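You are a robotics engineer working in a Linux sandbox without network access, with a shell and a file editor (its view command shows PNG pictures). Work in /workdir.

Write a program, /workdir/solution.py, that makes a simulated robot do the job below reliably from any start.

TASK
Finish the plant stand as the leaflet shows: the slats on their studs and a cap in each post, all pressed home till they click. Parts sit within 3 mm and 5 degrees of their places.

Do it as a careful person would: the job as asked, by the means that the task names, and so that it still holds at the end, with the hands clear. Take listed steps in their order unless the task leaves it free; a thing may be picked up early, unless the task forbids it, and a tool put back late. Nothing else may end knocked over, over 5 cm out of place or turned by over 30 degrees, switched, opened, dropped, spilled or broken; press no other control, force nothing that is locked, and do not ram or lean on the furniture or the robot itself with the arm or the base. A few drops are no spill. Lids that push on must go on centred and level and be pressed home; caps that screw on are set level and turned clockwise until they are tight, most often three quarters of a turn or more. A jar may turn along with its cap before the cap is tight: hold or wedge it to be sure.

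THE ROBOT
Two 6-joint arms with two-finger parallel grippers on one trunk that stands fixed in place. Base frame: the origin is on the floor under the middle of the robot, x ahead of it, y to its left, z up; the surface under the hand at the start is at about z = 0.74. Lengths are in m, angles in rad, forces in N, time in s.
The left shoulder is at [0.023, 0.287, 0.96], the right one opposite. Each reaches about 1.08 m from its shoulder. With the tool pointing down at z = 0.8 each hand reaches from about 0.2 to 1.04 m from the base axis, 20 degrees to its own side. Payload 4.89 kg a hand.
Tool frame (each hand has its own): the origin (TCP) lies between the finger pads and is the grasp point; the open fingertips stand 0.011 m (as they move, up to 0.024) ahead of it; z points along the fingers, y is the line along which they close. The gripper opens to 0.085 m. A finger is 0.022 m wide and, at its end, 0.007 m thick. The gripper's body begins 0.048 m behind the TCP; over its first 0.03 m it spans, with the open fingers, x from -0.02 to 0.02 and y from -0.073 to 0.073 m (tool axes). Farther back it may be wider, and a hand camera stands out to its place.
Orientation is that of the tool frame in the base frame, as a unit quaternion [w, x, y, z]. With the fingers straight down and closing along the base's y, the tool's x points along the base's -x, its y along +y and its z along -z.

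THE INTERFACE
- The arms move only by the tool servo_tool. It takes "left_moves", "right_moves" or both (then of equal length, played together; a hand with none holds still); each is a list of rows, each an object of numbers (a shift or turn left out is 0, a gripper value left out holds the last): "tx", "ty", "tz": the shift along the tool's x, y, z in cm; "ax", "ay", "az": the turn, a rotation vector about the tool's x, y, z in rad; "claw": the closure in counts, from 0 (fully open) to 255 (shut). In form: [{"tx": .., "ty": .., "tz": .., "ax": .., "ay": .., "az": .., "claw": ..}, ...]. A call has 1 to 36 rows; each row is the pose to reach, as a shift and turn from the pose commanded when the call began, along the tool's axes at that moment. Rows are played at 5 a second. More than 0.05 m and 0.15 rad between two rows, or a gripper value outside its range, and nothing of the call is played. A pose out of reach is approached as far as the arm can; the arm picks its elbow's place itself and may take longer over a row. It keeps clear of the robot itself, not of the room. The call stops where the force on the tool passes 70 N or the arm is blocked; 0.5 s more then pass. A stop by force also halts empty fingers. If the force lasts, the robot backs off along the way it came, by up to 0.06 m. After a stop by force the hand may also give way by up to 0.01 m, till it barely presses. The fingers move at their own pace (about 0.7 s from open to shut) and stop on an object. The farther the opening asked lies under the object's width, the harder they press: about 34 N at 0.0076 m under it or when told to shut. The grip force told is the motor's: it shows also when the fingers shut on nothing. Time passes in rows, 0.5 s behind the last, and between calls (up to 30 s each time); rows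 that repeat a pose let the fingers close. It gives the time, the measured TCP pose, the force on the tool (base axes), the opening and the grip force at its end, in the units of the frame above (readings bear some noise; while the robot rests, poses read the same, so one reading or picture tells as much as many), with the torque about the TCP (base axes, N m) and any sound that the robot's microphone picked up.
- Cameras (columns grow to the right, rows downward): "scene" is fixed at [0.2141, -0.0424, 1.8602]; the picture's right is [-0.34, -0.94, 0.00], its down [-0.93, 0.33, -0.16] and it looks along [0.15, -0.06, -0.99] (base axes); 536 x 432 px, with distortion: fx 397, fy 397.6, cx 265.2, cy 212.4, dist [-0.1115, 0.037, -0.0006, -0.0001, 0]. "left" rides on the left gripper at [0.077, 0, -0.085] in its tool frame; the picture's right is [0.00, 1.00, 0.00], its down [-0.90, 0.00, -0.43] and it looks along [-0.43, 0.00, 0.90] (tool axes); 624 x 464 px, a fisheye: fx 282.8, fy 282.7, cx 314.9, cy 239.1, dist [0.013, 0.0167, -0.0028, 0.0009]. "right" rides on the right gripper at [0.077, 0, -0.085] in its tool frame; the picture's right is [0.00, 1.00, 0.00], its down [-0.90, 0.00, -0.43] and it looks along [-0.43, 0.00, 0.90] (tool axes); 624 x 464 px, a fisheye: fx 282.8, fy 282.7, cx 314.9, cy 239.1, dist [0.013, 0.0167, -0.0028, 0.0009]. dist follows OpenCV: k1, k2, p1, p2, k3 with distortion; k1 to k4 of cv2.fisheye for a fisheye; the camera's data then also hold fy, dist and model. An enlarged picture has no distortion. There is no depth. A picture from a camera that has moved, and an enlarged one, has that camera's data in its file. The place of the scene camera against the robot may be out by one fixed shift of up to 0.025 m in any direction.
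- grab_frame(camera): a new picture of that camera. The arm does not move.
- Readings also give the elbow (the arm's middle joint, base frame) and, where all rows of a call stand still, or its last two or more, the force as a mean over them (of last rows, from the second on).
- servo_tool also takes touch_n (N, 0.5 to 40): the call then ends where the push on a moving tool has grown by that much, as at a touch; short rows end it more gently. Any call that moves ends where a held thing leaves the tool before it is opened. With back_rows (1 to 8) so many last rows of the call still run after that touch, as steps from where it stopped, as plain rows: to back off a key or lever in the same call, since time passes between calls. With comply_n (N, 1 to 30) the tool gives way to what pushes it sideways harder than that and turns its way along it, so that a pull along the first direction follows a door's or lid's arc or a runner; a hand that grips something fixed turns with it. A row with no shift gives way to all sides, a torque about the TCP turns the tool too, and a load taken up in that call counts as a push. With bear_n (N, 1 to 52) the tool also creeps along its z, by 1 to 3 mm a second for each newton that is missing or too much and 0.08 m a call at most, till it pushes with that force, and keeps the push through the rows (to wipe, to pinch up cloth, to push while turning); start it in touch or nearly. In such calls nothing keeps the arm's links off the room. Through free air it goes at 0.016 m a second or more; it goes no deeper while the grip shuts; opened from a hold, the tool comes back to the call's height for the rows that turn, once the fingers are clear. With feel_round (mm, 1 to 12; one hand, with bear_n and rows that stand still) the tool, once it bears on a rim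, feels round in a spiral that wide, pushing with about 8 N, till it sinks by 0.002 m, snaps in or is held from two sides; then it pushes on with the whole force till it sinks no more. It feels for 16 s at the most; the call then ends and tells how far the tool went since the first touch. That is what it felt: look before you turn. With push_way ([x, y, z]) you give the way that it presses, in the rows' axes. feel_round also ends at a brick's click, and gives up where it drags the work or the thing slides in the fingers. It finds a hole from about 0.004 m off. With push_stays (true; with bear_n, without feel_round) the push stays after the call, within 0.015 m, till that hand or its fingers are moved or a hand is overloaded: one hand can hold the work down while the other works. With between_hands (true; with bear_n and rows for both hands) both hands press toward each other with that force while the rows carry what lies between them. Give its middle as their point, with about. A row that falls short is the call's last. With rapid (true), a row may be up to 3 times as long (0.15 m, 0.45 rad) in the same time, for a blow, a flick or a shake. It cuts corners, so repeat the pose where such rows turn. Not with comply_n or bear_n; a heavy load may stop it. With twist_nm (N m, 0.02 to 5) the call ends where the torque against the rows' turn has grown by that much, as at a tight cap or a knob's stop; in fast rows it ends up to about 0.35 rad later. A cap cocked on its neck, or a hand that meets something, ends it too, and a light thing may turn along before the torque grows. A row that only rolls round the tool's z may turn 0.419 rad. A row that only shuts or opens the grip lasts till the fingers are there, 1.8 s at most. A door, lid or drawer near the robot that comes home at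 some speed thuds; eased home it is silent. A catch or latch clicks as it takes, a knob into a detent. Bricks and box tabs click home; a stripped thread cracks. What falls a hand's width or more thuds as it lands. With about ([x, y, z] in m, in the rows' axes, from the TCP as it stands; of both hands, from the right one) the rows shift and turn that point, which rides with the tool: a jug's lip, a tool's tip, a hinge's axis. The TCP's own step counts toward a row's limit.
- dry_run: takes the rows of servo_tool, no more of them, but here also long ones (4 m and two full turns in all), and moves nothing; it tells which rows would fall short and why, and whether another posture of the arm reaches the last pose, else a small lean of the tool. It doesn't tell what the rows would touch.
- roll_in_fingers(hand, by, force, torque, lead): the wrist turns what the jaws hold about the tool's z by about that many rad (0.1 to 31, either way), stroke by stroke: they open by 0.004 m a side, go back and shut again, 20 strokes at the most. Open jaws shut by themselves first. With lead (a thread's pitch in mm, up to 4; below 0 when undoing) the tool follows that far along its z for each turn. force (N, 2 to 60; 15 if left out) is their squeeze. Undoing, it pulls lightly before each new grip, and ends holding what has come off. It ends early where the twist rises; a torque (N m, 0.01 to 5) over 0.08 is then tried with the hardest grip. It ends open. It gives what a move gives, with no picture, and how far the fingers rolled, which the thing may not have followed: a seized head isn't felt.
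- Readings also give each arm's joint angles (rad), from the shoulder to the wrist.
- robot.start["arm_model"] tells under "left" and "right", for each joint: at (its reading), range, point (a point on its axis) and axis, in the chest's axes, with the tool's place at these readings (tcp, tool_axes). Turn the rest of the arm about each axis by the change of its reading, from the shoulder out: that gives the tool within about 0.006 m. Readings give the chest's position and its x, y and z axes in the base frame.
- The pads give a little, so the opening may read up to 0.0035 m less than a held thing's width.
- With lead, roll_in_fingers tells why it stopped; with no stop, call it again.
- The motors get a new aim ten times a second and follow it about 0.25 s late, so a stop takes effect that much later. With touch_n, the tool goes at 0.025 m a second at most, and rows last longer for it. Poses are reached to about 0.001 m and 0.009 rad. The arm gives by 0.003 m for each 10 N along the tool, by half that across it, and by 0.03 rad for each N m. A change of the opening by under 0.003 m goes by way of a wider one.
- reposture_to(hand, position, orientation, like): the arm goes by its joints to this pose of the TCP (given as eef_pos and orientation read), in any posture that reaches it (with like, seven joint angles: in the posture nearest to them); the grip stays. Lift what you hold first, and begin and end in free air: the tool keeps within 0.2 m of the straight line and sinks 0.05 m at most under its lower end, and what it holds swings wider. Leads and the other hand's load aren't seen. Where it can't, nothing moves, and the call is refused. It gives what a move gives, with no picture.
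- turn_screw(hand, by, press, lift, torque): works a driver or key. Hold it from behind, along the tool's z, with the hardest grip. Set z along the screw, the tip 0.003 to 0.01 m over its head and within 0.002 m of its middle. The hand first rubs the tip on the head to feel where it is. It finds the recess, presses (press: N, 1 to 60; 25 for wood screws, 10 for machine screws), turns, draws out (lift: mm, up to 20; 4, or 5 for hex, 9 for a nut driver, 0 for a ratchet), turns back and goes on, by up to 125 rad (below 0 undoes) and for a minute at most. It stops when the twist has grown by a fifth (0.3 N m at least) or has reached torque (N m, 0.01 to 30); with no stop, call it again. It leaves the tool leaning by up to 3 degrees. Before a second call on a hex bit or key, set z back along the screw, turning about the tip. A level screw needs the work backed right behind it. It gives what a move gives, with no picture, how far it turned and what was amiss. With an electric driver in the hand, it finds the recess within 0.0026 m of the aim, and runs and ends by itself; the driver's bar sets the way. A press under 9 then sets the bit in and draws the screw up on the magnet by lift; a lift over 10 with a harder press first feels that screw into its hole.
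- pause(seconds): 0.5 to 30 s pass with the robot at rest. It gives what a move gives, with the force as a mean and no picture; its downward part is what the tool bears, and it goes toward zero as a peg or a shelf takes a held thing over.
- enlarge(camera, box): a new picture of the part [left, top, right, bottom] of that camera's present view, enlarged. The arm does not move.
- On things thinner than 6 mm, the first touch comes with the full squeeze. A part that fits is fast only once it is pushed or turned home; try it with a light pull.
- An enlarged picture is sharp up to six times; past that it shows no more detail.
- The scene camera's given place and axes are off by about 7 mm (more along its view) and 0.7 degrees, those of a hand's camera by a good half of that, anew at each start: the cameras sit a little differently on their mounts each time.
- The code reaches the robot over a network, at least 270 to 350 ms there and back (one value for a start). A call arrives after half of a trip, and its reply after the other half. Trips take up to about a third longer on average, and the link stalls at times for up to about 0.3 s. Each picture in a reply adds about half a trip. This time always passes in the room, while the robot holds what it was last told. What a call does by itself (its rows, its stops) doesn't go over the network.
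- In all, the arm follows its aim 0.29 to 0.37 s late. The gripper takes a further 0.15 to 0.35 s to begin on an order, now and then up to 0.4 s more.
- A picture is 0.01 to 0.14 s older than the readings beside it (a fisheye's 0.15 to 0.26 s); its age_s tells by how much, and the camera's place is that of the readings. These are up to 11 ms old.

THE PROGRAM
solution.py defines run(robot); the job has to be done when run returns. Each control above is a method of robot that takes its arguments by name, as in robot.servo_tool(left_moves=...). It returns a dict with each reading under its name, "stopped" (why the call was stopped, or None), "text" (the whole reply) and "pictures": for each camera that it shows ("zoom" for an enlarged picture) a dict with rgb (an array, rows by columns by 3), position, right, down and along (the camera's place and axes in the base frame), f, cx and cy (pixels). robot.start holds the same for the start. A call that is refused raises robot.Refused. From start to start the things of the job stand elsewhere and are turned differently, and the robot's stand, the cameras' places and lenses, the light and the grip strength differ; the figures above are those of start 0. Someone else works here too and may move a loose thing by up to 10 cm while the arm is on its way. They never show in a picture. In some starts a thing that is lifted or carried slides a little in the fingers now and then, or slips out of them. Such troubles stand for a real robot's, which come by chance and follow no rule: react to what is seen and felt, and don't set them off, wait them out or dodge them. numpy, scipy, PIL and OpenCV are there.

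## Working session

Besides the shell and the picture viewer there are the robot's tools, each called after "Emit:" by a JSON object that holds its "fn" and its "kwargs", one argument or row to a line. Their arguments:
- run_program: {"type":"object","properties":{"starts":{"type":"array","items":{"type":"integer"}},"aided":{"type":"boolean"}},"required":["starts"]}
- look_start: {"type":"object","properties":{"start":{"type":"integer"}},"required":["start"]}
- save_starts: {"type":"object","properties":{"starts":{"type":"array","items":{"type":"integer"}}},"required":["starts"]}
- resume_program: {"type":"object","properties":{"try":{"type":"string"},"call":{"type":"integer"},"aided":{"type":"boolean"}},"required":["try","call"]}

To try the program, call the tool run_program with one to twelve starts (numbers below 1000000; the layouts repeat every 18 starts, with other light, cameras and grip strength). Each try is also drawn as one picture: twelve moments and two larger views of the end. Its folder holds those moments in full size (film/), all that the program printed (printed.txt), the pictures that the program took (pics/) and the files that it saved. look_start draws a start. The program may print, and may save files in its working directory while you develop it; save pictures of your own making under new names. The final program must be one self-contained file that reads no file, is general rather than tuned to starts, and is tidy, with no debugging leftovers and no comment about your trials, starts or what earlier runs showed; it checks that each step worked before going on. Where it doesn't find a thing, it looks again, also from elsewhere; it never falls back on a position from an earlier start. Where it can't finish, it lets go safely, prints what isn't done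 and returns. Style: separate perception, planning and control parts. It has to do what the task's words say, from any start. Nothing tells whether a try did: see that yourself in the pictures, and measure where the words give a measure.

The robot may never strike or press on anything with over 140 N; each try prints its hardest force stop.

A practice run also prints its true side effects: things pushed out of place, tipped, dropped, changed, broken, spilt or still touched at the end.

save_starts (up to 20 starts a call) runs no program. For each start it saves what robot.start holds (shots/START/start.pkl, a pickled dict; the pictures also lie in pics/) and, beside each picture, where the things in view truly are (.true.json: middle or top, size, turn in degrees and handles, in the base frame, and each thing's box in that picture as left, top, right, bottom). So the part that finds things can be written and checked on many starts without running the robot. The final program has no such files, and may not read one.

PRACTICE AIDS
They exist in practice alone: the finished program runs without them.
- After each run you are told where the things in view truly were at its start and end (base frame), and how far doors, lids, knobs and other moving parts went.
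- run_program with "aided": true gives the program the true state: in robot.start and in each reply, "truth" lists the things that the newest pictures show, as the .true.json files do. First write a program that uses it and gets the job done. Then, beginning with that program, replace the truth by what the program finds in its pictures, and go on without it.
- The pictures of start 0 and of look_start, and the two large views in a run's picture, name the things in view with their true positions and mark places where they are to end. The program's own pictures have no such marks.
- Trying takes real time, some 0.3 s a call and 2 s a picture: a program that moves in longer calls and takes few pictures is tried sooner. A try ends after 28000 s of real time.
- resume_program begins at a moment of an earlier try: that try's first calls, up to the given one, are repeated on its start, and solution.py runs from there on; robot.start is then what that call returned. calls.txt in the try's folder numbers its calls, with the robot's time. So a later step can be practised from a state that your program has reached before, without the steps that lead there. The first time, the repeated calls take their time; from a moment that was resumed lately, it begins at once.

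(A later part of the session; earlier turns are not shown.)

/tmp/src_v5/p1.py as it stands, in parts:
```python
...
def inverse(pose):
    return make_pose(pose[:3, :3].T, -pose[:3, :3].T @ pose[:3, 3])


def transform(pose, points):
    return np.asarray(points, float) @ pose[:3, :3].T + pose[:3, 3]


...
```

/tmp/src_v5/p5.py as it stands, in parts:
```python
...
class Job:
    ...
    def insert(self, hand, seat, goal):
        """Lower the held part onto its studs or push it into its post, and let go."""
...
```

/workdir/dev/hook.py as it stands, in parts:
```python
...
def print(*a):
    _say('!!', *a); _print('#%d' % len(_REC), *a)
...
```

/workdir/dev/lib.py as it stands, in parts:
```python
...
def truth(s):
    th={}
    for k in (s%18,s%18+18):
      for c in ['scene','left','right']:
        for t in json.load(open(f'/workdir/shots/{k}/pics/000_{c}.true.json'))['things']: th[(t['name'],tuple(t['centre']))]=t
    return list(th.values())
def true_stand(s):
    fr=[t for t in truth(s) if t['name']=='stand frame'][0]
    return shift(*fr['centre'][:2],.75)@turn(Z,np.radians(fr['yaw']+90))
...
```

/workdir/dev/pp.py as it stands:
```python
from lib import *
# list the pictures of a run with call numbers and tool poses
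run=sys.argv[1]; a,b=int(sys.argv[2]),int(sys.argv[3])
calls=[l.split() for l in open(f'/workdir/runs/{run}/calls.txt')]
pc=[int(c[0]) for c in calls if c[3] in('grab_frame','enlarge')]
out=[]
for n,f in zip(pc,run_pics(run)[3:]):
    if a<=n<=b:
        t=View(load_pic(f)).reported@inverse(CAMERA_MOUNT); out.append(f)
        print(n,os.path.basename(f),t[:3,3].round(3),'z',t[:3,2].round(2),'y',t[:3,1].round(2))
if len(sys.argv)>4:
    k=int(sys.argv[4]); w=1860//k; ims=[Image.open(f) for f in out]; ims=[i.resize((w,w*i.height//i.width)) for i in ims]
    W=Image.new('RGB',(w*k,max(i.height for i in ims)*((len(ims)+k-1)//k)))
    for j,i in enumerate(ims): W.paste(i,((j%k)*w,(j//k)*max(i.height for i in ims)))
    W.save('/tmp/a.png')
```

View /workdir/runs/017_start6/film.png

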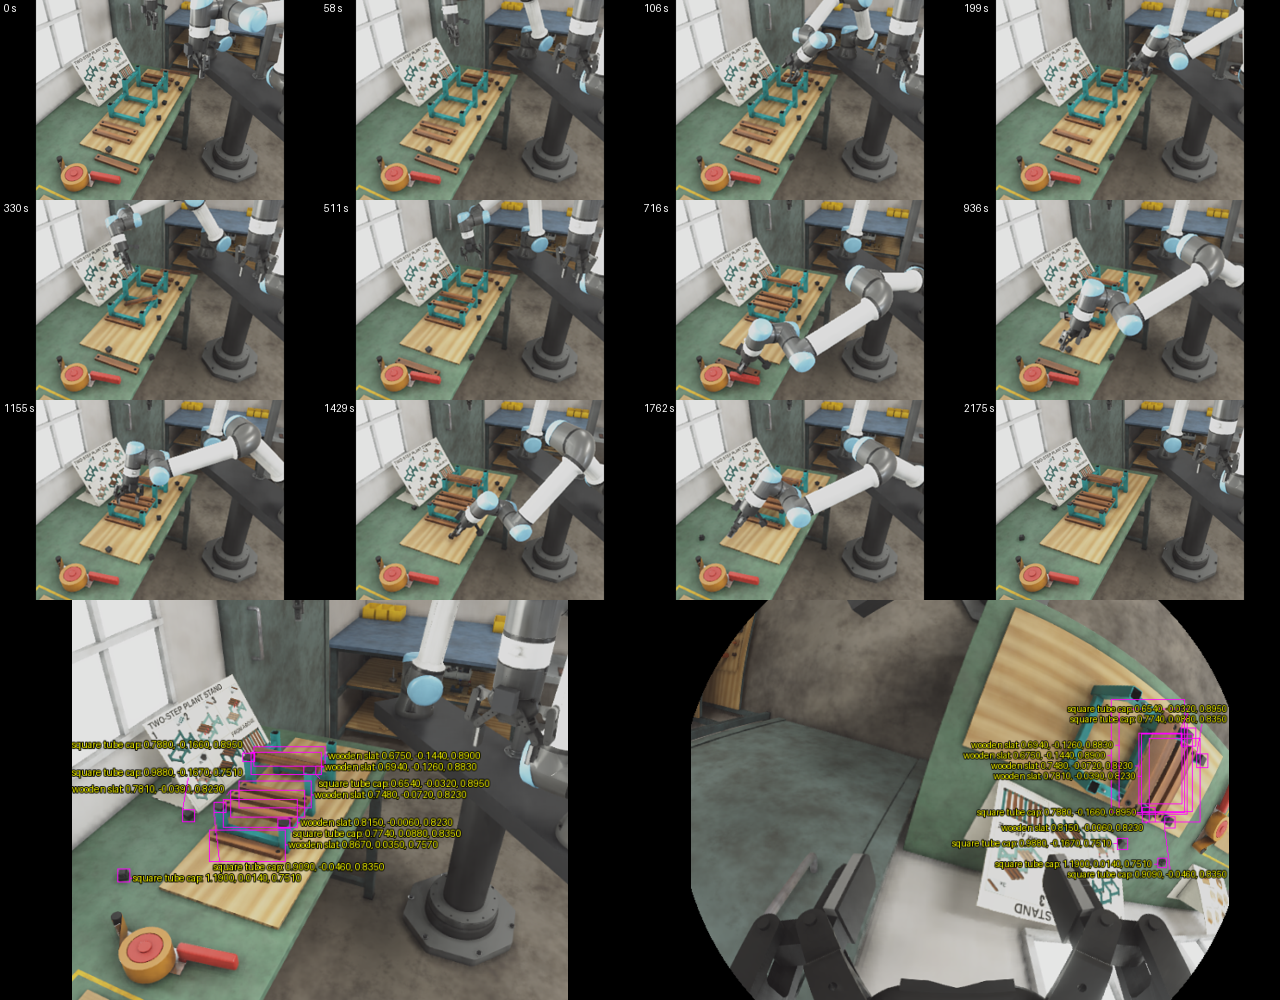

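```bash
cd /workdir; python3 dev/pp.py 017_start6 236 262 3; grep -n "^#2[3-6][0-9] \|^#3[2-8][0-9] " runs/017_start6/log.txt | cut -c1-220 | head -120
```

```text
236 279_zoom.png [0.856 0.143 0.859] z [ 0.   -0.64 -0.77] y [-0.87 -0.38  0.32]
238 282_zoom.png [0.938 0.307 0.893] z [ 0.21 -0.   -0.98] y [-0.98 -0.   -0.21]
241 285_zoom.png [0.937 0.289 0.894] z [ 0.15 -0.15 -0.98] y [ 0.85 -0.48  0.2 ]
243 287_zoom.png [0.875 0.264 0.861] z [ 0.64 -0.01 -0.77] y [ 0.77 -0.    0.64]
246 290_zoom.png [0.919 0.225 0.874] z [ 0.46  0.45 -0.76] y [-0.54  0.82  0.16]
248 292_zoom.png [0.981 0.288 0.876] z [ 0.43  0.01 -0.9 ] y [-0.78 -0.5  -0.37]
250 295_zoom.png [0.981 0.353 0.849] z [ 0.46 -0.46 -0.76] y [-0.82 -0.54 -0.17]
253 298_left.png [1.011 0.311 0.817] z [ 0.29 -0.28 -0.91] y [ 0.68  0.73 -0.  ]
257 302_zoom.png [0.981 0.251 0.877] z [ 0.43  0.   -0.9 ] y [ 0.78 -0.5   0.37]
259 304_zoom.png [0.973 0.196 0.848] z [ 0.46  0.45 -0.76] y [ 0.54 -0.82 -0.16]
262 307_left.png [1.011 0.311 0.819] z [ 0.3  -0.28 -0.91] y [0.68 0.73 0.  ]
166:#230 feel   F5 left-0.1 off[-0.   0.1 -0.1] f[ 0.4 -0.1 -0.2] 
168:#231 feel   F20 left17.8 off[-0.3  0.4 17.8] f[ 0.4 -0.6  0.9] 
169:#236 measure_part    slat [864.7  34.5 757. ] ag1.00/1.00 n265 [866.7  34.8] z757.4 tilt0 err[-0.3 -0.2  0.4] yaw-45/-135 tilt0/0 
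170:#236 measure_part    slat [864.7  34.5 757. ] ag1.00/1.00 n265 [866.7  34.8] z757.4 tilt0 err[-0.3 -0.2  0.4] yaw-45/-135 tilt0/0 
171:#236 measure_part    cap [678.   81.  766.9] ag0.22/0.00 n13 [677.5  82. ] z767.1 tilt1 err[-1.7 -0.  -0.4] yaw72/-109 tilt1/0 
172:#236 update_parts 2 slats 6 caps 
173:#236 plan_transfer === high slat 2 None (3s)
174:#236 plan_shove None 
176:#241 measure_part    slat [970.8 284.9 747.4] ag0.00/0.00 n356 [970.8 284.9] z747.4 tilt0 err[-85.2  15.9   0.4] yaw-45/47 tilt0/0 
177:#243 measure_part    slat [970.8 284.9 747.4] ag0.00/0.00 n534 [970.8 284.9] z747.4 tilt0 err[-85.2  15.9   0.4] yaw-45/47 tilt0/0 
178:#246 measure_part    slat [970.8 284.9 747.4] ag0.05/0.00 n520 [981.2 289.5] z762.9 tilt153 err[-74.8  20.5  15.9] yaw-43/47 tilt153/0 
179:#246 measure_part    slat [970.8 284.9 747.4] ag0.05/0.00 n520 [981.2 289.5] z762.9 tilt153 err[-74.8  20.5  15.9] yaw-43/47 tilt153/0 
180:#246 measure_part    cap [983.8 199.6 767. ] ag0.92/0.00 n398 [983.5 200.1] z767.2 tilt0 err[-0.5  0.1 -0.3] yaw31/31 tilt0/0 
181:#246 measure_part    cap [811.6 316.9 752.8] ag0.92/0.00 n175 [811.7 316.9] z752.9 tilt77 err[-0.4  0.6 -0.6] yaw98/-84 tilt77/77 
182:#246 measure_part    slat [1051.4  269.3  757. ] ag0.88/0.91 n707 [1055.5  269.6] z747.2 tilt0 err[-0.5  0.6  0.2] yaw-43/47 tilt0/0 
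183:#246 admit slat [1055.5  269.6  747.2] ag0.88 True err[-0.5  0.6  0.2] yaw-43/47 tilt0/0 
184:#246 update_parts 2 slats 6 caps (3s)
185:#250 measure_part    slat [1055.5  269.6  747.2] ag0.99/1.00 n334 [1055.4  269.6] z747.5 tilt0 err[-0.6  0.6  0.5] yaw-43/47 tilt0/0 
186:#250 measure_part    slat [1055.5  269.6  747.2] ag0.99/1.00 n334 [1055.4  269.6] z747.5 tilt0 err[-0.6  0.6  0.5] yaw-43/47 tilt0/0 
187:#250 measure_part    cap [983.5 200.1 767.2] ag1.00/0.00 n209 [983.5 199.7] z767.2 tilt0 err[-0.5 -0.3 -0.3] yaw31/31 tilt0/0 
188:#250 measure_part    cap [1247.9  193.3  767. ] ag0.27/0.00 n233 [1231.9  192.3] z762.8 tilt77 err[254.   -6.    0.3] yaw-164/31 tilt77/0 
189:#250 update_parts 2 slats 6 caps 
190:#250 plan_transfer === high slat 2 left seat lean24/24 open52 cost3.40 
191:#254 feel   F5 left3.7 off[0.2 0.3 4. ] f[ 0.8 -0.7  2.1] 
193:#259 measure_part    slat [1055.7  269.7  747.5] ag0.99/1.00 n334 [1055.4  269.4] z747.2 tilt0 err[-0.6  0.4  0.2] yaw-43/47 tilt0/0 
194:#259 measure_part    slat [1055.7  269.7  747.5] ag0.99/1.00 n334 [1055.4  269.4] z747.2 tilt0 err[-0.6  0.4  0.2] yaw-43/47 tilt0/0 
195:#259 measure_part    cap [983.5 199.7 767.2] ag1.00/0.00 n194 [983.4 199.9] z767.2 tilt0 err[-0.6 -0.1 -0.3] yaw32/31 tilt0/0 
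196:#259 measure_part    cap [1252.3  197.6  767. ] ag0.49/0.00 n70 [1264.   200.8] z752.8 tilt77 err[276.2  -4.3  -9.7] yaw53/31 tilt77/0 
197:#259 admit cap [1252.3  197.6  767. ] ag0.00 True err[268.3  -2.4  -0.5] yaw0/31 tilt0/0 
198:#259 update_parts 2 slats 7 caps 
199:#259 plan_transfer === high slat 2 left seat lean24/24 open52 cost3.40 
200:#263 feel   F5 left4.5 off[-1.1  1.2  4.2] f[ 0.6  1.  -0.1] 
202:#269 measure_part    slat [866.7  34.8 757.4] ag0.98/1.00 n244 [866.8  34.5] z757.3 tilt0 err[-0.2 -0.5  0.3] yaw-45/-135 tilt0/0 
203:#269 measure_part    slat [866.7  34.8 757.4] ag0.98/1.00 n244 [866.8  34.5] z757.3 tilt0 err[-0.2 -0.5  0.3] yaw-45/-135 tilt0/0 
204:#269 measure_part    cap [678.   81.  766.9] ag0.00/0.00 n0 [678.  81.] z766.9 tilt0  
205:#269 measure_part    cap [983.4 199.9 767.2] ag0.00/0.00 n0 [983.4 199.9] z767.2 tilt0  
206:#269 update_parts 2 slats 7 caps 
207:#269 plan_transfer === high slat 2 None (4s)
208:#269 plan_shove None 
265:#321 feel   F5 left3.2 off[-1.2  0.4  3.1] f[ 0.1 -0.4  0.2] 
267:#326 measure_part    slat [1055.6  269.4  747.6] ag0.99/1.00 n334 [1055.4  269.5] z747.5 tilt0 err[-0.6  0.5  0.5] yaw-43/47 tilt0/0 
268:#326 measure_part    slat [1055.6  269.4  747.6] ag0.99/1.00 n334 [1055.4  269.5] z747.5 tilt0 err[-0.6  0.5  0.5] yaw-43/47 tilt0/0 
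269:#326 measure_part    cap [983.5 200.  767.2] ag0.99/0.00 n187 [983.4 200. ] z767.2 tilt0 err[-0.6  0.  -0.3] yaw31/31 tilt0/0 
270:#326 measure_part    cap [1252.2  197.4  767. ] ag0.83/0.00 n64 [1250.9  196.1] z766.5 tilt30 err[269.3  -1.8  -0.1] yaw4/31 tilt30/0 
271:#326 admit cap [1250.9  196.1  766.5] ag0.83 True err[269.3  -1.8  -0.1] yaw4/31 tilt30/0 
272:#326 update_parts 2 slats 7 caps 
273:#326 plan_transfer === high slat 3 left seat lean24/24 open52 cost3.35 
274:#330 feel   F5 left2.7 off[-1.3  0.5  2.4] f[-0.1 -0.3  0.2] 
276:#336 measure_part    slat [866.8  34.7 757.5] ag0.97/1.00 n244 [866.8  34.6] z757.5 tilt0 err[-0.2 -0.4  0.5] yaw-45/-135 tilt0/0 
277:#336 measure_part    slat [866.8  34.7 757.5] ag0.97/1.00 n244 [866.8  34.6] z757.5 tilt0 err[-0.2 -0.4  0.5] yaw-45/-135 tilt0/0 
278:#336 measure_part    cap [678.   81.  766.9] ag0.00/0.00 n0 [678.  81.] z766.9 tilt0  
279:#336 measure_part    cap [983.4 200.  767.2] ag0.00/0.00 n0 [983.4 200. ] z767.2 tilt0  
280:#336 update_parts 2 slats 7 caps 
281:#336 plan_transfer === high slat 3 None (4s)
282:#336 plan_shove None 
284:#340 measure_part    slat [1055.6  269.5  747.4] ag0.99/1.00 n334 [1055.5  269.7] z747.5 tilt0 err[-0.5  0.7  0.5] yaw-43/47 tilt0/0 
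285:#340 measure_part    slat [1055.6  269.5  747.4] ag0.99/1.00 n334 [1055.5  269.7] z747.5 tilt0 err[-0.5  0.7  0.5] yaw-43/47 tilt0/0 
286:#340 measure_part    cap [983.4 200.  767.2] ag1.00/0.00 n209 [983.6 199.8] z767.1 tilt0 err[-0.4 -0.2 -0.4] yaw31/31 tilt0/0 
287:#340 measure_part    cap [1250.9  196.1  766.5] ag0.23/0.00 n223 [1236.5  188.5] z762.8 tilt77 err[258.3  -8.8   0.3] yaw-156/31 tilt77/0 
288:#340 measure_part    cap [1252.2  191.7  767. ] ag0.28/0.00 n211 [1236.2  191. ] z762.8 tilt77 err[257.9 -11.8   0.3] yaw153/31 tilt77/0 
289:#340 update_parts 2 slats 6 caps 
290:#340 plan_transfer === high slat 3 left seat lean24/24 open52 cost3.35 
291:#344 feel   F5 left2.5 off[-1.7  0.4  2. ] f[ 0.3 -0.6 -0.6] 
292:#345 set_opening   0.0 -> 30.0 f[-1.1 -0.3  3.1] 
293:#346 measure_held ag0.64/1.00 n144 d[-0.3  0.   0.1 -0.  -0.1 -5.7] err[ 0.6 -0.   0.5] yaw-43/47 tilt0/0 (3s)
294:#347 feel   F8 left0.6 off[ 0.4 -0.1 -0.6] f[ 0.4 -0.1 -1.1] 
297:#361 measure_part    cap [617.9 -56.  767.1] ag0.60/0.00 n260 [618.3 -56.5] z766.9 tilt0 err[-0.7 -1.5 -0.6] yaw41/-45 tilt0/0 
298:#361 measure_part    cap [678.   81.  766.9] ag0.88/0.00 n169 [677.7  82.8] z754.0 tilt180 err[-1.3  0.8 -0.5] yaw-109/-109 tilt180/0 
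299:#361 measure_part    cap [ 433.6 -115.5  757. ] ag0.86/0.00 n195 [ 437.9 -128.5] z767.0 tilt0 err[-0.1 -1.5 -0.5] yaw34/31 tilt0/0 
300:#361 measure_part    cap [ 431.5 -184.4  757. ] ag0.97/0.00 n314 [ 430.3 -195.8] z767.0 tilt0 err[-0.7 -0.8 -0.5] yaw21/-162 tilt0/0 
301:#361 measure_part    slat [ 728.6 -126.9  757. ] ag0.51/0.00 n221 [ 739.1 -126.6] z747.0 tilt180 err[ -8.9 -54.6 -76. ] yaw-45/-135 tilt180/0 
302:#361 admit slat [ 739.1 -126.6  747. ] ag0.51 True err[ -8.9 -54.6 -76. ] yaw-45/-135 tilt180/0 
303:#361 update_parts 2 slats 6 caps (5s)
304:#366 measure_part    slat [ 739.1 -126.6  747. ] ag0.34/0.00 n155 [ 727.4 -136.1] z750.0 tilt172 err[-20.6 -64.1 -73. ] yaw-42/-135 tilt172/0 
305:#368 measure_part    slat [ 739.1 -126.6  747. ] ag0.27/0.62 n245 [ 740. -124.] z743.4 tilt37 err[ -8.  -52.  -79.6] yaw-41/-135 tilt37/0 
306:#371 measure_part    slat [ 739.1 -126.6  747. ] ag0.31/0.00 n261 [ 727.4 -136.2] z750.1 tilt173 err[-20.6 -64.2 -72.9] yaw-42/-135 tilt173/0 
307:#371 measure_part    slat [ 739.1 -126.6  747. ] ag0.31/0.00 n261 [ 727.4 -136.2] z750.1 tilt173 err[-20.6 -64.2 -72.9] yaw-42/-135 tilt173/0 
308:#371 measure_part    cap [618.3 -56.5 766.9] ag1.00/0.00 n62 [617.5 -56.4] z766.6 tilt3 err[-1.6 -1.1 -0.9] yaw45/-45 tilt3/0 
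309:#371 measure_part    cap [677.7  82.8 754. ] ag0.68/0.00 n47 [676.8  83.1] z754.6 tilt176 err[-1.8  1.   0.1] yaw-97/-109 tilt176/0 
310:#371 measure_part    slat [ 643.  -228.5  757. ] ag0.39/0.00 n168 [ 652.9 -223. ] z794.0 tilt121 err[-22.1 -79.  -96. ] yaw-49/45 tilt121/40 
311:#371 measure_part    slat [767.3 -30.5 757. ] ag0.30/0.00 n201 [759.9 -40.4] z762.9 tilt139 err[-21.1  -1.4 -60.1] yaw-41/-135 tilt139/0 
312:#371 update_parts 1 slats 6 caps (4s)
313:#378 measure_part    slat [866.8  34.6 757.5] ag0.94/0.97 n268 [866.3  34.4] z756.5 tilt0 err[-0.7 -0.6 -0.5] yaw-45/-135 tilt0/0 
314:#378 measure_part    slat [866.8  34.6 757.5] ag0.94/0.97 n268 [866.3  34.4] z756.5 tilt0 err[-0.7 -0.6 -0.5] yaw-45/-135 tilt0/0 
315:#378 measure_part    cap [676.8  83.1 754.6] ag0.00/0.00 n0 [676.8  83.1] z754.6 tilt176  
316:#378 measure_part    cap [983.6 199.8 767.1] ag0.93/0.00 n106 [991.3 207.9] z757.0 tilt0 err[  7.3   7.9 -10.5] yaw30/31 tilt0/0 
317:#378 update_parts 1 slats 5 caps 
318:#378 plan_transfer === high slat 3 None (6s)
319:#378 plan_shove None 
321:#382 measure_part    slat [866.3  34.4 756.5] ag0.98/1.00 n248 [866.7  34.6] z757.4 tilt0 err[-0.3 -0.4  0.4] yaw-45/-135 tilt0/0 
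322:#382 measure_part    slat [866.3  34.4 756.5] ag0.98/1.00 n248 [866.7  34.6] z757.4 tilt0 err[-0.3 -0.4  0.4] yaw-45/-135 tilt0/0 
323:#382 measure_part    cap [674.   93.8 767. ] ag0.80/0.00 n82 [670.8  88.2] z757.0 tilt0 err[ -8.2   6.2 -10.5] yaw72/-109 tilt0/0 
324:#382 admit cap [670.8  88.2 757. ] ag0.80 True err[ -8.2   6.2 -10.5] yaw72/-109 tilt0/0 
325:#382 update_parts 1 slats 6 caps 
326:#382 plan_transfer === high slat 3 None (5s)
327:#382 plan_shove None 
329:#386 measure_part    slat [866.7  34.6 757.4] ag0.97/1.00 n250 [866.7  34.8] z757.2 tilt0 err[-0.3 -0.2  0.2] yaw-45/-135 tilt0/0 
330:#386 measure_part    slat [866.7  34.6 757.4] ag0.97/1.00 n250 [866.7  34.8] z757.2 tilt0 err[-0.3 -0.2  0.2] yaw-45/-135 tilt0/0 
331:#386 measure_part    cap [670.8  88.2 757. ] ag0.85/0.00 n79 [671.1  88.2] z757.0 tilt0 err[ -7.9   6.2 -10.5] yaw72/-109 tilt0/0 
332:#386 update_parts 1 slats 6 caps 
333:#386 plan_transfer === high slat 3 None (5s)
334:#386 plan_shove None 
```

View /tmp/a.png

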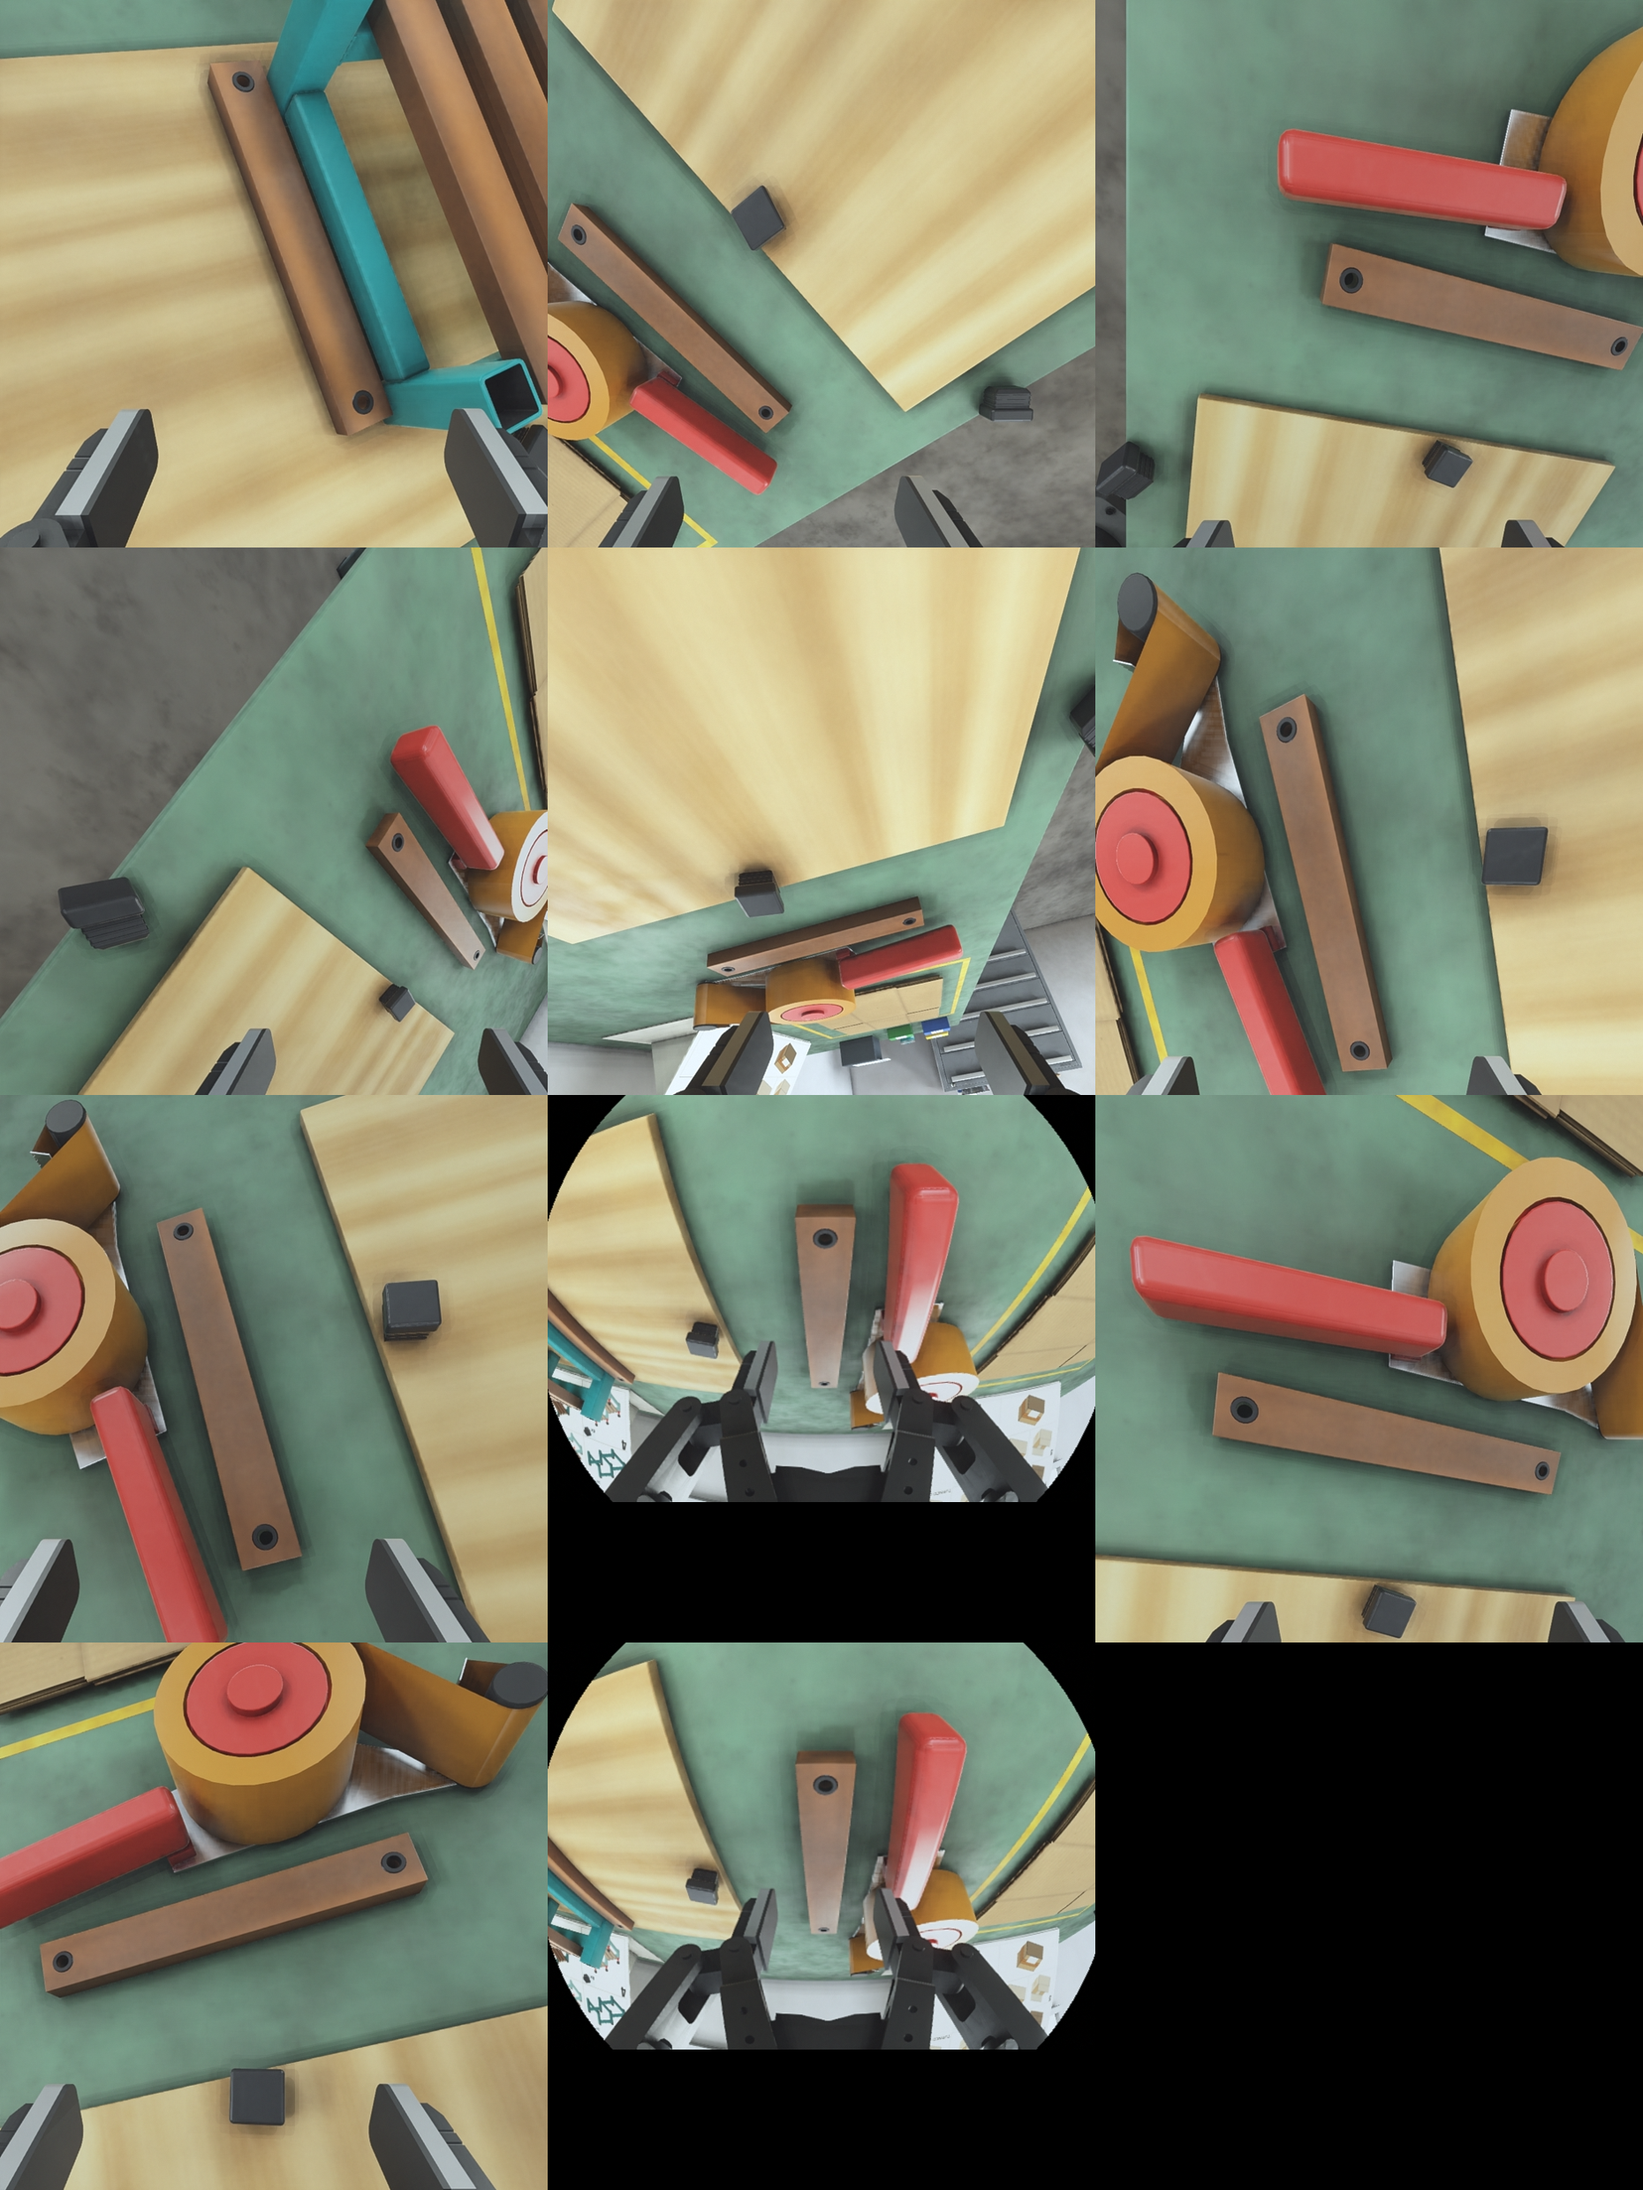

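```bash
cd /workdir; cat dev/mv.py; ls runs | tr '\n' ' '; for r in runs/01[2-6]_*; do echo "== $r: $(cat $r/printed.txt | cut -c1-110 | tr '\n' '|' | cut -c1-420)"; done
```

```text
from lib import *
# jumps of loose parts that the hands did not cause
for run in sys.argv[1:]:
    start,R,L=pickle.load(open(f'/workdir/runs/{run}/rec.pkl','rb')); s=int(run.split('start')[1]); st=true_stand(s)
    known=[(t['name'],np.array(t['centre'])) for t in truth(s) if 'slat' in t['name'] or 'cap' in t['name']]
    rd=dict(start)
    for i,(n,a,r) in enumerate(R):
        if isinstance(r,dict): rd.update(r)
        if not isinstance(r,dict) or not r.get('truth') or not r.get('pictures'): continue
        for t in r['truth']:
            if ('slat' in t['name'] or 'cap' in t['name']) and t['centre'][2]<.80:
                c=np.array(t['centre']); d=[np.linalg.norm(c-k) if nm==t['name'] else 9 for nm,k in known]
                if min(d)>.006 and min(np.linalg.norm(c-rd[h+'_eef_pos']) for h in('left','right'))>.03:
                    print(run,i+1,t['name'],(transform(inverse(st),c)*1000).round(),'yaw',t['yaw'],'tilt',t['tilt'],'nearest',(transform(inverse(st),known[np.argmin(d)][1])*1000).round(),round(min(d)*1000)); known.append((t['name'],c))
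003_start5 004_start16 005_start0 006_start0 007_start0 008_start0 009_start1 009_start16 009_start5 009_start6 010_start0 011_start11 011_start16 011_start17 011_start2 011_start21 011_start24 011_start26 011_start33 011_start4 011_start5 011_start7 011_start9 012_start16 012_start17 012_start5 012_start6 013_start1 013_start11 013_start16 013_start17 014_start38 014_start44 014_start45 014_start51 015_start54 015_start57 015_start58 015_start61 015_start64 016_start54 016_start66 016_start67 016_start68 017_start1 017_start11 017_start6 == runs/012_start16: #507 Mounted and pressed, but not heard to click: low slat 3, high slat 3|calls 507|
== runs/012_start17: #64 low slat 1: the slat is no longer where it was|#104 low slat 2: the stand's posts are not to be seen|#170 low slat 2: the stand's posts are not to be seen|#212 low slat 2: the seat of low slat 2 cannot be made out|#242 low slat 2: the stand's posts are not to be seen|#287 low slat 2: the stand's posts are not to be seen|#623 cap 2: there is no free way for the right hand|cut at the call limit|calls 700|
== runs/012_start5: #401 cap 5: there is no free way for the right hand|#402 there is no place to lay the cap down|#429 cap 5: there is no free way for the left hand|#511 cap 6: the cap has left the fingers|#587 All slats and caps have clicked home.|calls 587|
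== runs/012_start6: #178 high slat 1: the slat has left the fingers|#340 cap 2: the cap has left the fingers|#509 All slats and caps have clicked home.|calls 509|
== runs/013_start1: #412 All slats and caps have clicked home.|calls 412|
== runs/013_start11: #240 cap 2: the cap was not gripped squarely or does not come free|#433 All slats and caps have clicked home.|calls 433|
== runs/013_start16: #462 All slats and caps have clicked home.|calls 462|
== runs/013_start17: #142 high slat 1: the fingers met something on their way to the slat|#201 high slat 3: there is no way to take that slat|#211 high slat 3: there is no way to take that slat|#221 high slat 3: there is no way to take that slat|#231 high slat 3: there is no way to take that slat|#240 high slat 3: there is no way to take that slat|#250 high slat 3: there is no way to take that slat|#260 high slat 3: there is no way to ta
== runs/014_start38: #165 high slat 2: the slat is no longer where it was|#407 cap 5: the cap has left the fingers|#491 All slats and caps have clicked home.|calls 491|
== runs/014_start44: #406 All slats and caps have clicked home.|calls 406|
== runs/014_start45: #429 All slats and caps have clicked home.|calls 429|
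== runs/014_start51: #410 All slats and caps have clicked home.|calls 410|
== runs/015_start54: high slat 1: high slat 1 stands -18 mm off its height|All slats and caps have clicked home.|
== runs/015_start57: All slats and caps have clicked home.|
== runs/015_start58: All slats and caps have clicked home.|
== runs/015_start61: All slats and caps have clicked home.|
== runs/015_start64: cap 1: the cap has left the fingers|All slats and caps have clicked home.|
== runs/016_start54: #403 All slats and caps have clicked home.|calls 403|
== runs/016_start66: #416 All slats and caps have clicked home.|calls 416|
== runs/016_start67: #423 All slats and caps have clicked home.|calls 423|
== runs/016_start68: #227 cap 1: the cap was not gripped as planned or does not come free|#408 All slats and caps have clicked home.|calls 408|
```

```bash
cd /workdir; python3 dev/mv.py $(ls runs | grep -E "^(009|012|013|014|016|017)") 2>&1 | cut -c1-190 | head -70; cat dev/pl.py
```

```text
Traceback (most recent call last):
  File "/workdir/dev/mv.py", line 4, in <module>
    start,R,L=pickle.load(open(f'/workdir/runs/{run}/rec.pkl','rb')); s=int(run.split('start')[1]); st=true_stand(s)
                          ~~~~^^^^^^^^^^^^^^^^^^^^^^^^^^^^^^^^^^^^^
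FileNotFoundError: [Errno 2] No such file or directory: '/workdir/runs/009_start1/rec.pkl'
from lib import *
# offline planning for hemmed-in parts
_st=pickle.load(open('/workdir/shots/0/start.pkl','rb'))
_chest=make_pose(np.array(_st['chest axes']).T,_st['chest position'])
ARMS={k:Arm(_st['arm_model'][k],_chest) for k in('left','right')}
def mk_scene(s,filled):
    sc=Scene(true_stand(s)); sc.board=sc.stand@shift(-.025,0,0); sc.bench_limits=np.array([[-.207,1],[-.473,1]])
    T=[t for t in truth(s) if 'leaflet' in t['name']]
    sc.leaflet=LEAFLET.at(shift(*T[0]['centre'][:2],.74)@turn(Z,np.radians(T[0]['yaw']+90))@shift(-.0935) if T else sc.stand@shift(.19,0,-.01))
    for q in sc.seats[:filled]: q.filled=True
    return sc
def planners(sc,part):
    return [Planner(k,ARMS[k],sc,sc.obstacles(part)+ARMS[o].shape(ARMS[o].parking)) for k,o in(('left','right'),('right','left'))]
def solve(sc,part,seat):
    out=''
    for _ in range(3):
        P=planners(sc,part); r=plan_transfer(P,part,seat)
        if r: return out+'%s %s lean%.0f %s sl%.0f'%(r.side[0],'seat' if r.seat else 'stage',np.degrees(lean(part.pose@r.grasp.tool)),(r.way_out[:3,3]*1000).round(),r.grasp.off_centre*1000)
        sh=plan_shove(P,part)
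        if not sh: return out+'NONE'
        out+='shove%s l%.0f '%((sh.travel[:2]@sc.stand[:2,:2]*1000).round(),np.degrees(lean(sh.start))); part.pose=shift(*sh.travel-RUN_UP*unit(sh.travel))@part.pose
    return out+'NONE'
if __name__=='__main__':
    what=sys.argv[1]
    for s in map(int,sys.argv[2:]):
        if what=='slat':
            for x,y,yaw,n in [(-.025,-.203,1,5),(0,-.2,0,5),(.01,.2,0,2),(.04,.199,0,2),(-.01,-.199,0,3)]:
                sc=mk_scene(s,n); part=Part(SLAT,sc.stand@resting(SLAT,turn(Z,np.radians(yaw)),x,y,0),1); sc.add(part); t=time.time()
                print(s,x,y,solve(sc,part,sc.seats[n]),'%.0fs'%(time.time()-t),flush=True)
        else:
            for x,y,yaw in [(-.095,.085,10),(-.07,.085,30),(-.095,-.085,20),(-.06,-.085,40),(0,-.085,0),(.08,-.085,15),(.09,.085,5),(0,.2,20),(0,.026,0),(-.125,0,10),(.125,.17,0)]:
                sc=mk_scene(s,6); part=Part(CAP,sc.stand@resting(CAP,turn(Z,np.radians(yaw)),x,y,0),1); sc.add(part); t=time.time()
                print(s,x,y,yaw,solve(sc,part,sc.seats[6]),'%.0fs'%(time.time()-t),flush=True)
```

```bash
cd /workdir; python3 dev/mv.py $(ls runs | grep -E "^(012|013|014|016|017)") 2>&1 | cut -c1-170 | head -70
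```

```text
012_start16 306 square tube cap [-89. 281.  12.] yaw 0.0 tilt 77 nearest [-176.  370.   11.] 124
012_start16 420 square tube cap [  38. -280.   11.] yaw 1.0 tilt 0 nearest [ -28. -433.    1.] 167
012_start17 64 wooden slat [-69. 223.   7.] yaw -90.0 tilt 0 nearest [ 10. 245.   7.] 82
012_start17 112 wooden slat [ -4. 322.   7.] yaw -90.0 tilt 0 nearest [ 10. 310.   7.] 18
012_start17 179 wooden slat [ -7. 242.   7.] yaw -90.0 tilt 0 nearest [ 10. 245.   7.] 17
012_start17 220 wooden slat [  -4. -239.    7.] yaw -90.0 tilt 0 nearest [  10. -245.    7.] 15
012_start17 253 wooden slat [  -4. -321.    7.] yaw 90.0 tilt 0 nearest [  35. -317.    7.] 39
012_start17 297 wooden slat [-164.  201.    7.] yaw 0.0 tilt 0 nearest [-69. 223.   7.] 98
012_start17 502 square tube cap [ 75. 272.  12.] yaw -1.0 tilt 77 nearest [-206.  399.    2.] 309
012_start17 525 square tube cap [ 77. 281.  11.] yaw -180.0 tilt 0 nearest [ 75. 272.  12.] 9
012_start17 615 square tube cap [-77. 280.  12.] yaw -91.0 tilt 77 nearest [ 75. 272.  12.] 152
012_start17 646 square tube cap [-163.   41.   11.] yaw 90.0 tilt 0 nearest [-217.  135.    2.] 109
012_start5 337 square tube cap [-171.  119.   12.] yaw -90.0 tilt 77 nearest [-181.  120.   11.] 10
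012_start5 354 square tube cap [-85. 282.  11.] yaw 180.0 tilt 0 nearest [-127.  240.   11.] 59
012_start5 412 square tube cap [  76. -286.   12.] yaw 180.0 tilt 77 nearest [-219. -253.    2.] 297
012_start5 441 square tube cap [-164. -285.   12.] yaw 91.0 tilt 77 nearest [-219. -253.    2.] 64
012_start5 460 square tube cap [  81. -280.   12.] yaw -91.0 tilt 77 nearest [  76. -286.   12.] 8
012_start5 513 square tube cap [-112. -375.   11.] yaw -139.0 tilt 180 nearest [-164. -285.   12.] 104
012_start5 539 square tube cap [  37. -285.   12.] yaw 90.0 tilt 77 nearest [  76. -286.   12.] 39
012_start5 557 square tube cap [ -83. -279.   11.] yaw 91.0 tilt 0 nearest [-164. -285.   12.] 81
012_start6 329 square tube cap [-84. 279.  11.] yaw 135.0 tilt 0 nearest [-25. 397.  11.] 132
012_start6 342 square tube cap [-93. 205.  11.] yaw 135.0 tilt 0 nearest [-84. 279.  11.] 75
013_start11 243 square tube cap [-75. 485.   1.] yaw 104.0 tilt 0 nearest [-138.  446.    1.] 74
013_start11 318 square tube cap [-163.   -1.   11.] yaw -136.0 tilt 0 nearest [-151. -129.   11.] 129
013_start11 365 square tube cap [  76. -280.   11.] yaw 136.0 tilt 0 nearest [-151. -129.   11.] 273
013_start16 299 square tube cap [  75. -273.   12.] yaw -90.0 tilt 77 nearest [ -28. -433.    1.] 191
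013_start16 316 square tube cap [  74. -280.   11.] yaw 90.0 tilt 0 nearest [  75. -273.   12.] 7
013_start16 372 square tube cap [  34. -280.   11.] yaw 0.0 tilt 0 nearest [  74. -280.   11.] 40
013_start17 145 wooden slat [ -25. -203.    7.] yaw -89.0 tilt 0 nearest [  10. -245.    7.] 55
013_start17 330 square tube cap [ 76. 274.  12.] yaw 0.0 tilt 77 nearest [-206.  399.    2.] 309
013_start17 348 square tube cap [ 76. 283.  11.] yaw 180.0 tilt 0 nearest [ 76. 274.  12.] 9
013_start17 393 square tube cap [-77. 282.  12.] yaw -90.0 tilt 77 nearest [ 76. 283.  11.] 153
013_start17 416 square tube cap [-163.   40.   11.] yaw 90.0 tilt 0 nearest [-163.  -69.   11.] 109
014_start38 165 wooden slat [ -76. -346.    7.] yaw -90.0 tilt 0 nearest [  10. -375.    7.] 91
014_start38 298 square tube cap [  69. -279.   12.] yaw -90.0 tilt 77 nearest [  91. -425.    1.] 148
014_start38 312 square tube cap [  77. -278.   11.] yaw -90.0 tilt 0 nearest [  69. -279.   12.] 8
014_start38 361 square tube cap [-165.    0.   11.] yaw -90.0 tilt 0 nearest [-220. -112.    2.] 125
014_start38 409 square tube cap [ 181. -322.    2.] yaw -65.0 tilt 77 nearest [  77. -278.   11.] 113
014_start44 314 square tube cap [-163.    0.   11.] yaw 179.0 tilt 0 nearest [-188.  -14.   11.] 29
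014_start45 232 square tube cap [ 75. 283.  11.] yaw -180.0 tilt 0 nearest [-104.  440.    1.] 238
016_start67 342 square tube cap [-164.   -3.   11.] yaw 180.0 tilt 0 nearest [-177.   86.   11.] 90
016_start68 230 square tube cap [ 13. 495.   1.] yaw -19.0 tilt 0 nearest [-18. 430.   1.] 72
017_start1 70 wooden slat [ 23. 206.   7.] yaw 91.0 tilt 0 nearest [ 22. 224.   7.] 18
017_start1 87 square tube cap [-106.  -79.   11.] yaw 0.0 tilt 0 nearest [-148.  -79.   11.] 42
017_start1 98 wooden slat [  3. 205.   7.] yaw 91.0 tilt 0 nearest [ 23. 206.   7.] 20
017_start1 140 wooden slat [ -2. 283.   7.] yaw 89.0 tilt 0 nearest [ 10. 310.   7.] 30
017_start1 214 wooden slat [ -3. 205.   7.] yaw 91.0 tilt 0 nearest [  3. 205.   7.] 6
017_start1 307 wooden slat [ -9. 205.   7.] yaw 91.0 tilt 0 nearest [ -3. 205.   7.] 6
017_start1 348 wooden slat [-20. 206.   7.] yaw 91.0 tilt 0 nearest [ -9. 205.   7.] 11
017_start1 372 wooden slat [  -5. -282.    7.] yaw 90.0 tilt 0 nearest [  10. -310.    7.] 32
017_start1 499 square tube cap [-77. 328.  11.] yaw 69.0 tilt 180 nearest [-26. 450.   1.] 133
017_start1 525 square tube cap [ 77. 283.  12.] yaw 90.0 tilt 77 nearest [-77. 328.  11.] 160
017_start1 542 square tube cap [ 78. 277.  11.] yaw 90.0 tilt 0 nearest [ 77. 283.  12.] 6
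017_start1 644 square tube cap [-153.   95.   11.] yaw 24.0 tilt 180 nearest [-186.   -1.   11.] 102
017_start1 675 square tube cap [-169.  117.   12.] yaw -89.0 tilt 77 nearest [-153.   95.   11.] 27
017_start1 696 square tube cap [-162. -244.   11.] yaw 0.0 tilt 0 nearest [-217. -299.    1.] 78
017_start11 73 wooden slat [  9. 199.   7.] yaw -136.0 tilt 0 nearest [ 11. 245.   7.] 47
017_start11 86 square tube cap [-105. -122.   11.] yaw -144.0 tilt 0 nearest [-151. -129.   11.] 47
017_start11 205 wooden slat [ -36. -293.    7.] yaw -134.0 tilt 0 nearest [  10. -310.    7.] 49
017_start11 384 square tube cap [156.  42.   1.] yaw 96.0 tilt 0 nearest [-105. -122.   11.] 308
017_start11 498 square tube cap [-163.    0.   11.] yaw -135.0 tilt 0 nearest [-151. -129.   11.] 129
017_start11 544 square tube cap [  78. -280.   11.] yaw 135.0 tilt 0 nearest [-105. -122.   11.] 242
017_start6 69 wooden slat [  8. 198.   7.] yaw -135.0 tilt 0 nearest [ 11. 245.   7.] 47
017_start6 85 square tube cap [-103.  -41.   11.] yaw -45.0 tilt 0 nearest [-136.  -42.   11.] 33
017_start6 149 wooden slat [-23. 497.  -3.] yaw 47.0 tilt 0 nearest [-95. 448.  -3.] 86
017_start6 419 square tube cap [237. 141.   1.] yaw -57.0 tilt 0 nearest [-25. 397.  11.] 367
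017_start6 495 square tube cap [-85. 279.  11.] yaw 135.0 tilt 0 nearest [-25. 397.  11.] 133
017_start6 544 square tube cap [  78. -281.   11.] yaw -44.0 tilt 0 nearest [-137. -273.   11.] 215
017_start6 555 square tube cap [252. 412.   1.] yaw -102.0 tilt 180 nearest [237. 141.   1.] 271
```

```bash
cd /workdir; python3 - <<'E'
import sys; sys.path.insert(0,'dev')
from lib import *
for s in range(18):
    st=true_stand(s); out=[]
    for t in truth(s):
        if not any(k in t['name'] for k in('slat','cap','frame')):
            out.append('%s%s'%(t['name'][:12],(transform(inverse(st),t['centre'])*1000).round().astype(int)))
    P=[transform(inverse(st),t['centre'])*1000 for t in truth(s) if 'slat' in t['name']]
    print(s,st[:2,3].round(2),round(np.degrees(np.arctan2(st[1,0],st[0,0]))),sorted(set(out)),'slats y',sorted({int(p[1]) for p in P}))
print([t for t in truth(0) if 'gun' in t['name']][:1])
E
```

```text
0 [ 0.48 -0.01] 0 ['stand leafle[293 103 123]', 'stand parts [-25   0  -5]'] slats y [-375, -310, -245, 245, 310, 375]
1 [ 0.83 -0.01] 0 ['stand parts [-25   0  -5]'] slats y [-438, -310, -245, 224, 310, 375]
2 [ 0.53 -0.01] 0 ['red tape gun[-16 574  19]', 'stand leafle[296 -40 123]', 'stand parts [-25   0  -5]'] slats y [-375, -310, -245, 245, 310, 375]
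3 [0.63 0.09] 0 ['stand leafle[303  35 123]', 'stand parts [-25   0  -5]'] slats y [-375, -310, -245, 245, 310, 430]
4 [ 0.48 -0.01] 0 ['red tape gun[-16 574  19]', 'stand leafle[317   6 123]', 'stand parts [-25   0  -5]'] slats y [-375, -310, -119, 245, 310, 375]
5 [ 0.48 -0.01] 0 ['stand leafle[294 -27 123]', 'stand parts [-25   0  -5]'] slats y [-429, -350, -245, 245, 310, 375]
6 [ 0.72 -0.1 ] -45 ['stand leafle[ 296 -105  123]', 'stand parts [-25   1  -5]'] slats y [-424, -309, -244, 245, 310, 448]
7 [0.43 0.04] 0 ['red tape gun[-16 574  19]', 'stand leafle[292  50 123]', 'stand parts [-25   0  -5]'] slats y [-375, -310, -245, 302, 375, 444]
8 [ 0.53 -0.01] 0 ['red tape gun[-16 574  19]', 'stand leafle[297   2 123]', 'stand parts [-25   0  -5]'] slats y [-378, -310, -244, 245, 310, 432]
9 [ 0.53 -0.11] 0 ['stand leafle[282 -67 123]', 'stand parts [-25   0  -5]'] slats y [-375, -314, -245, 245, 310, 409]
10 [ 0.53 -0.01] 0 ['red tape gun[-16 574  19]', 'stand leafle[291  17 123]', 'stand parts [-25   0  -5]'] slats y [-375, -294, -107, 245, 310, 375]
11 [ 0.72 -0.1 ] -45 ['stand leafle[271  45 123]', 'stand parts [-25   1  -5]'] slats y [-419, -309, -244, 245, 310, 375]
12 [0.48 0.04] 0 ['stand leafle[ 299 -115  123]', 'stand parts [-25   0  -5]'] slats y [-423, -310, -245, 244, 375, 438]
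13 [ 0.53 -0.01] 0 ['red tape gun[-16 574  19]', 'stand leafle[286 -89 123]', 'stand parts [-25   0  -5]'] slats y [-419, -310, -245, 245, 310, 375]
14 [0.53 0.09] 0 ['red tape gun[-16 574  19]', 'stand leafle[302 -75 123]', 'stand parts [-25   0  -5]'] slats y [-375, -310, -245, 258, 310, 375]
15 [0.88 0.04] 0 [] slats y [-375, -310, -238, 310, 375, 434]
16 [ 0.43 -0.01] 0 ['red tape gun[-16 574  19]', 'stand leafle[303   3 123]', 'stand parts [-25   0  -5]'] slats y [-375, -310, -245, 245, 310, 407]
17 [0.48 0.04] 0 ['stand leafle[288  21 123]', 'stand parts [-25   0  -5]'] slats y [-375, -317, -245, 244, 310, 375]
[]
```

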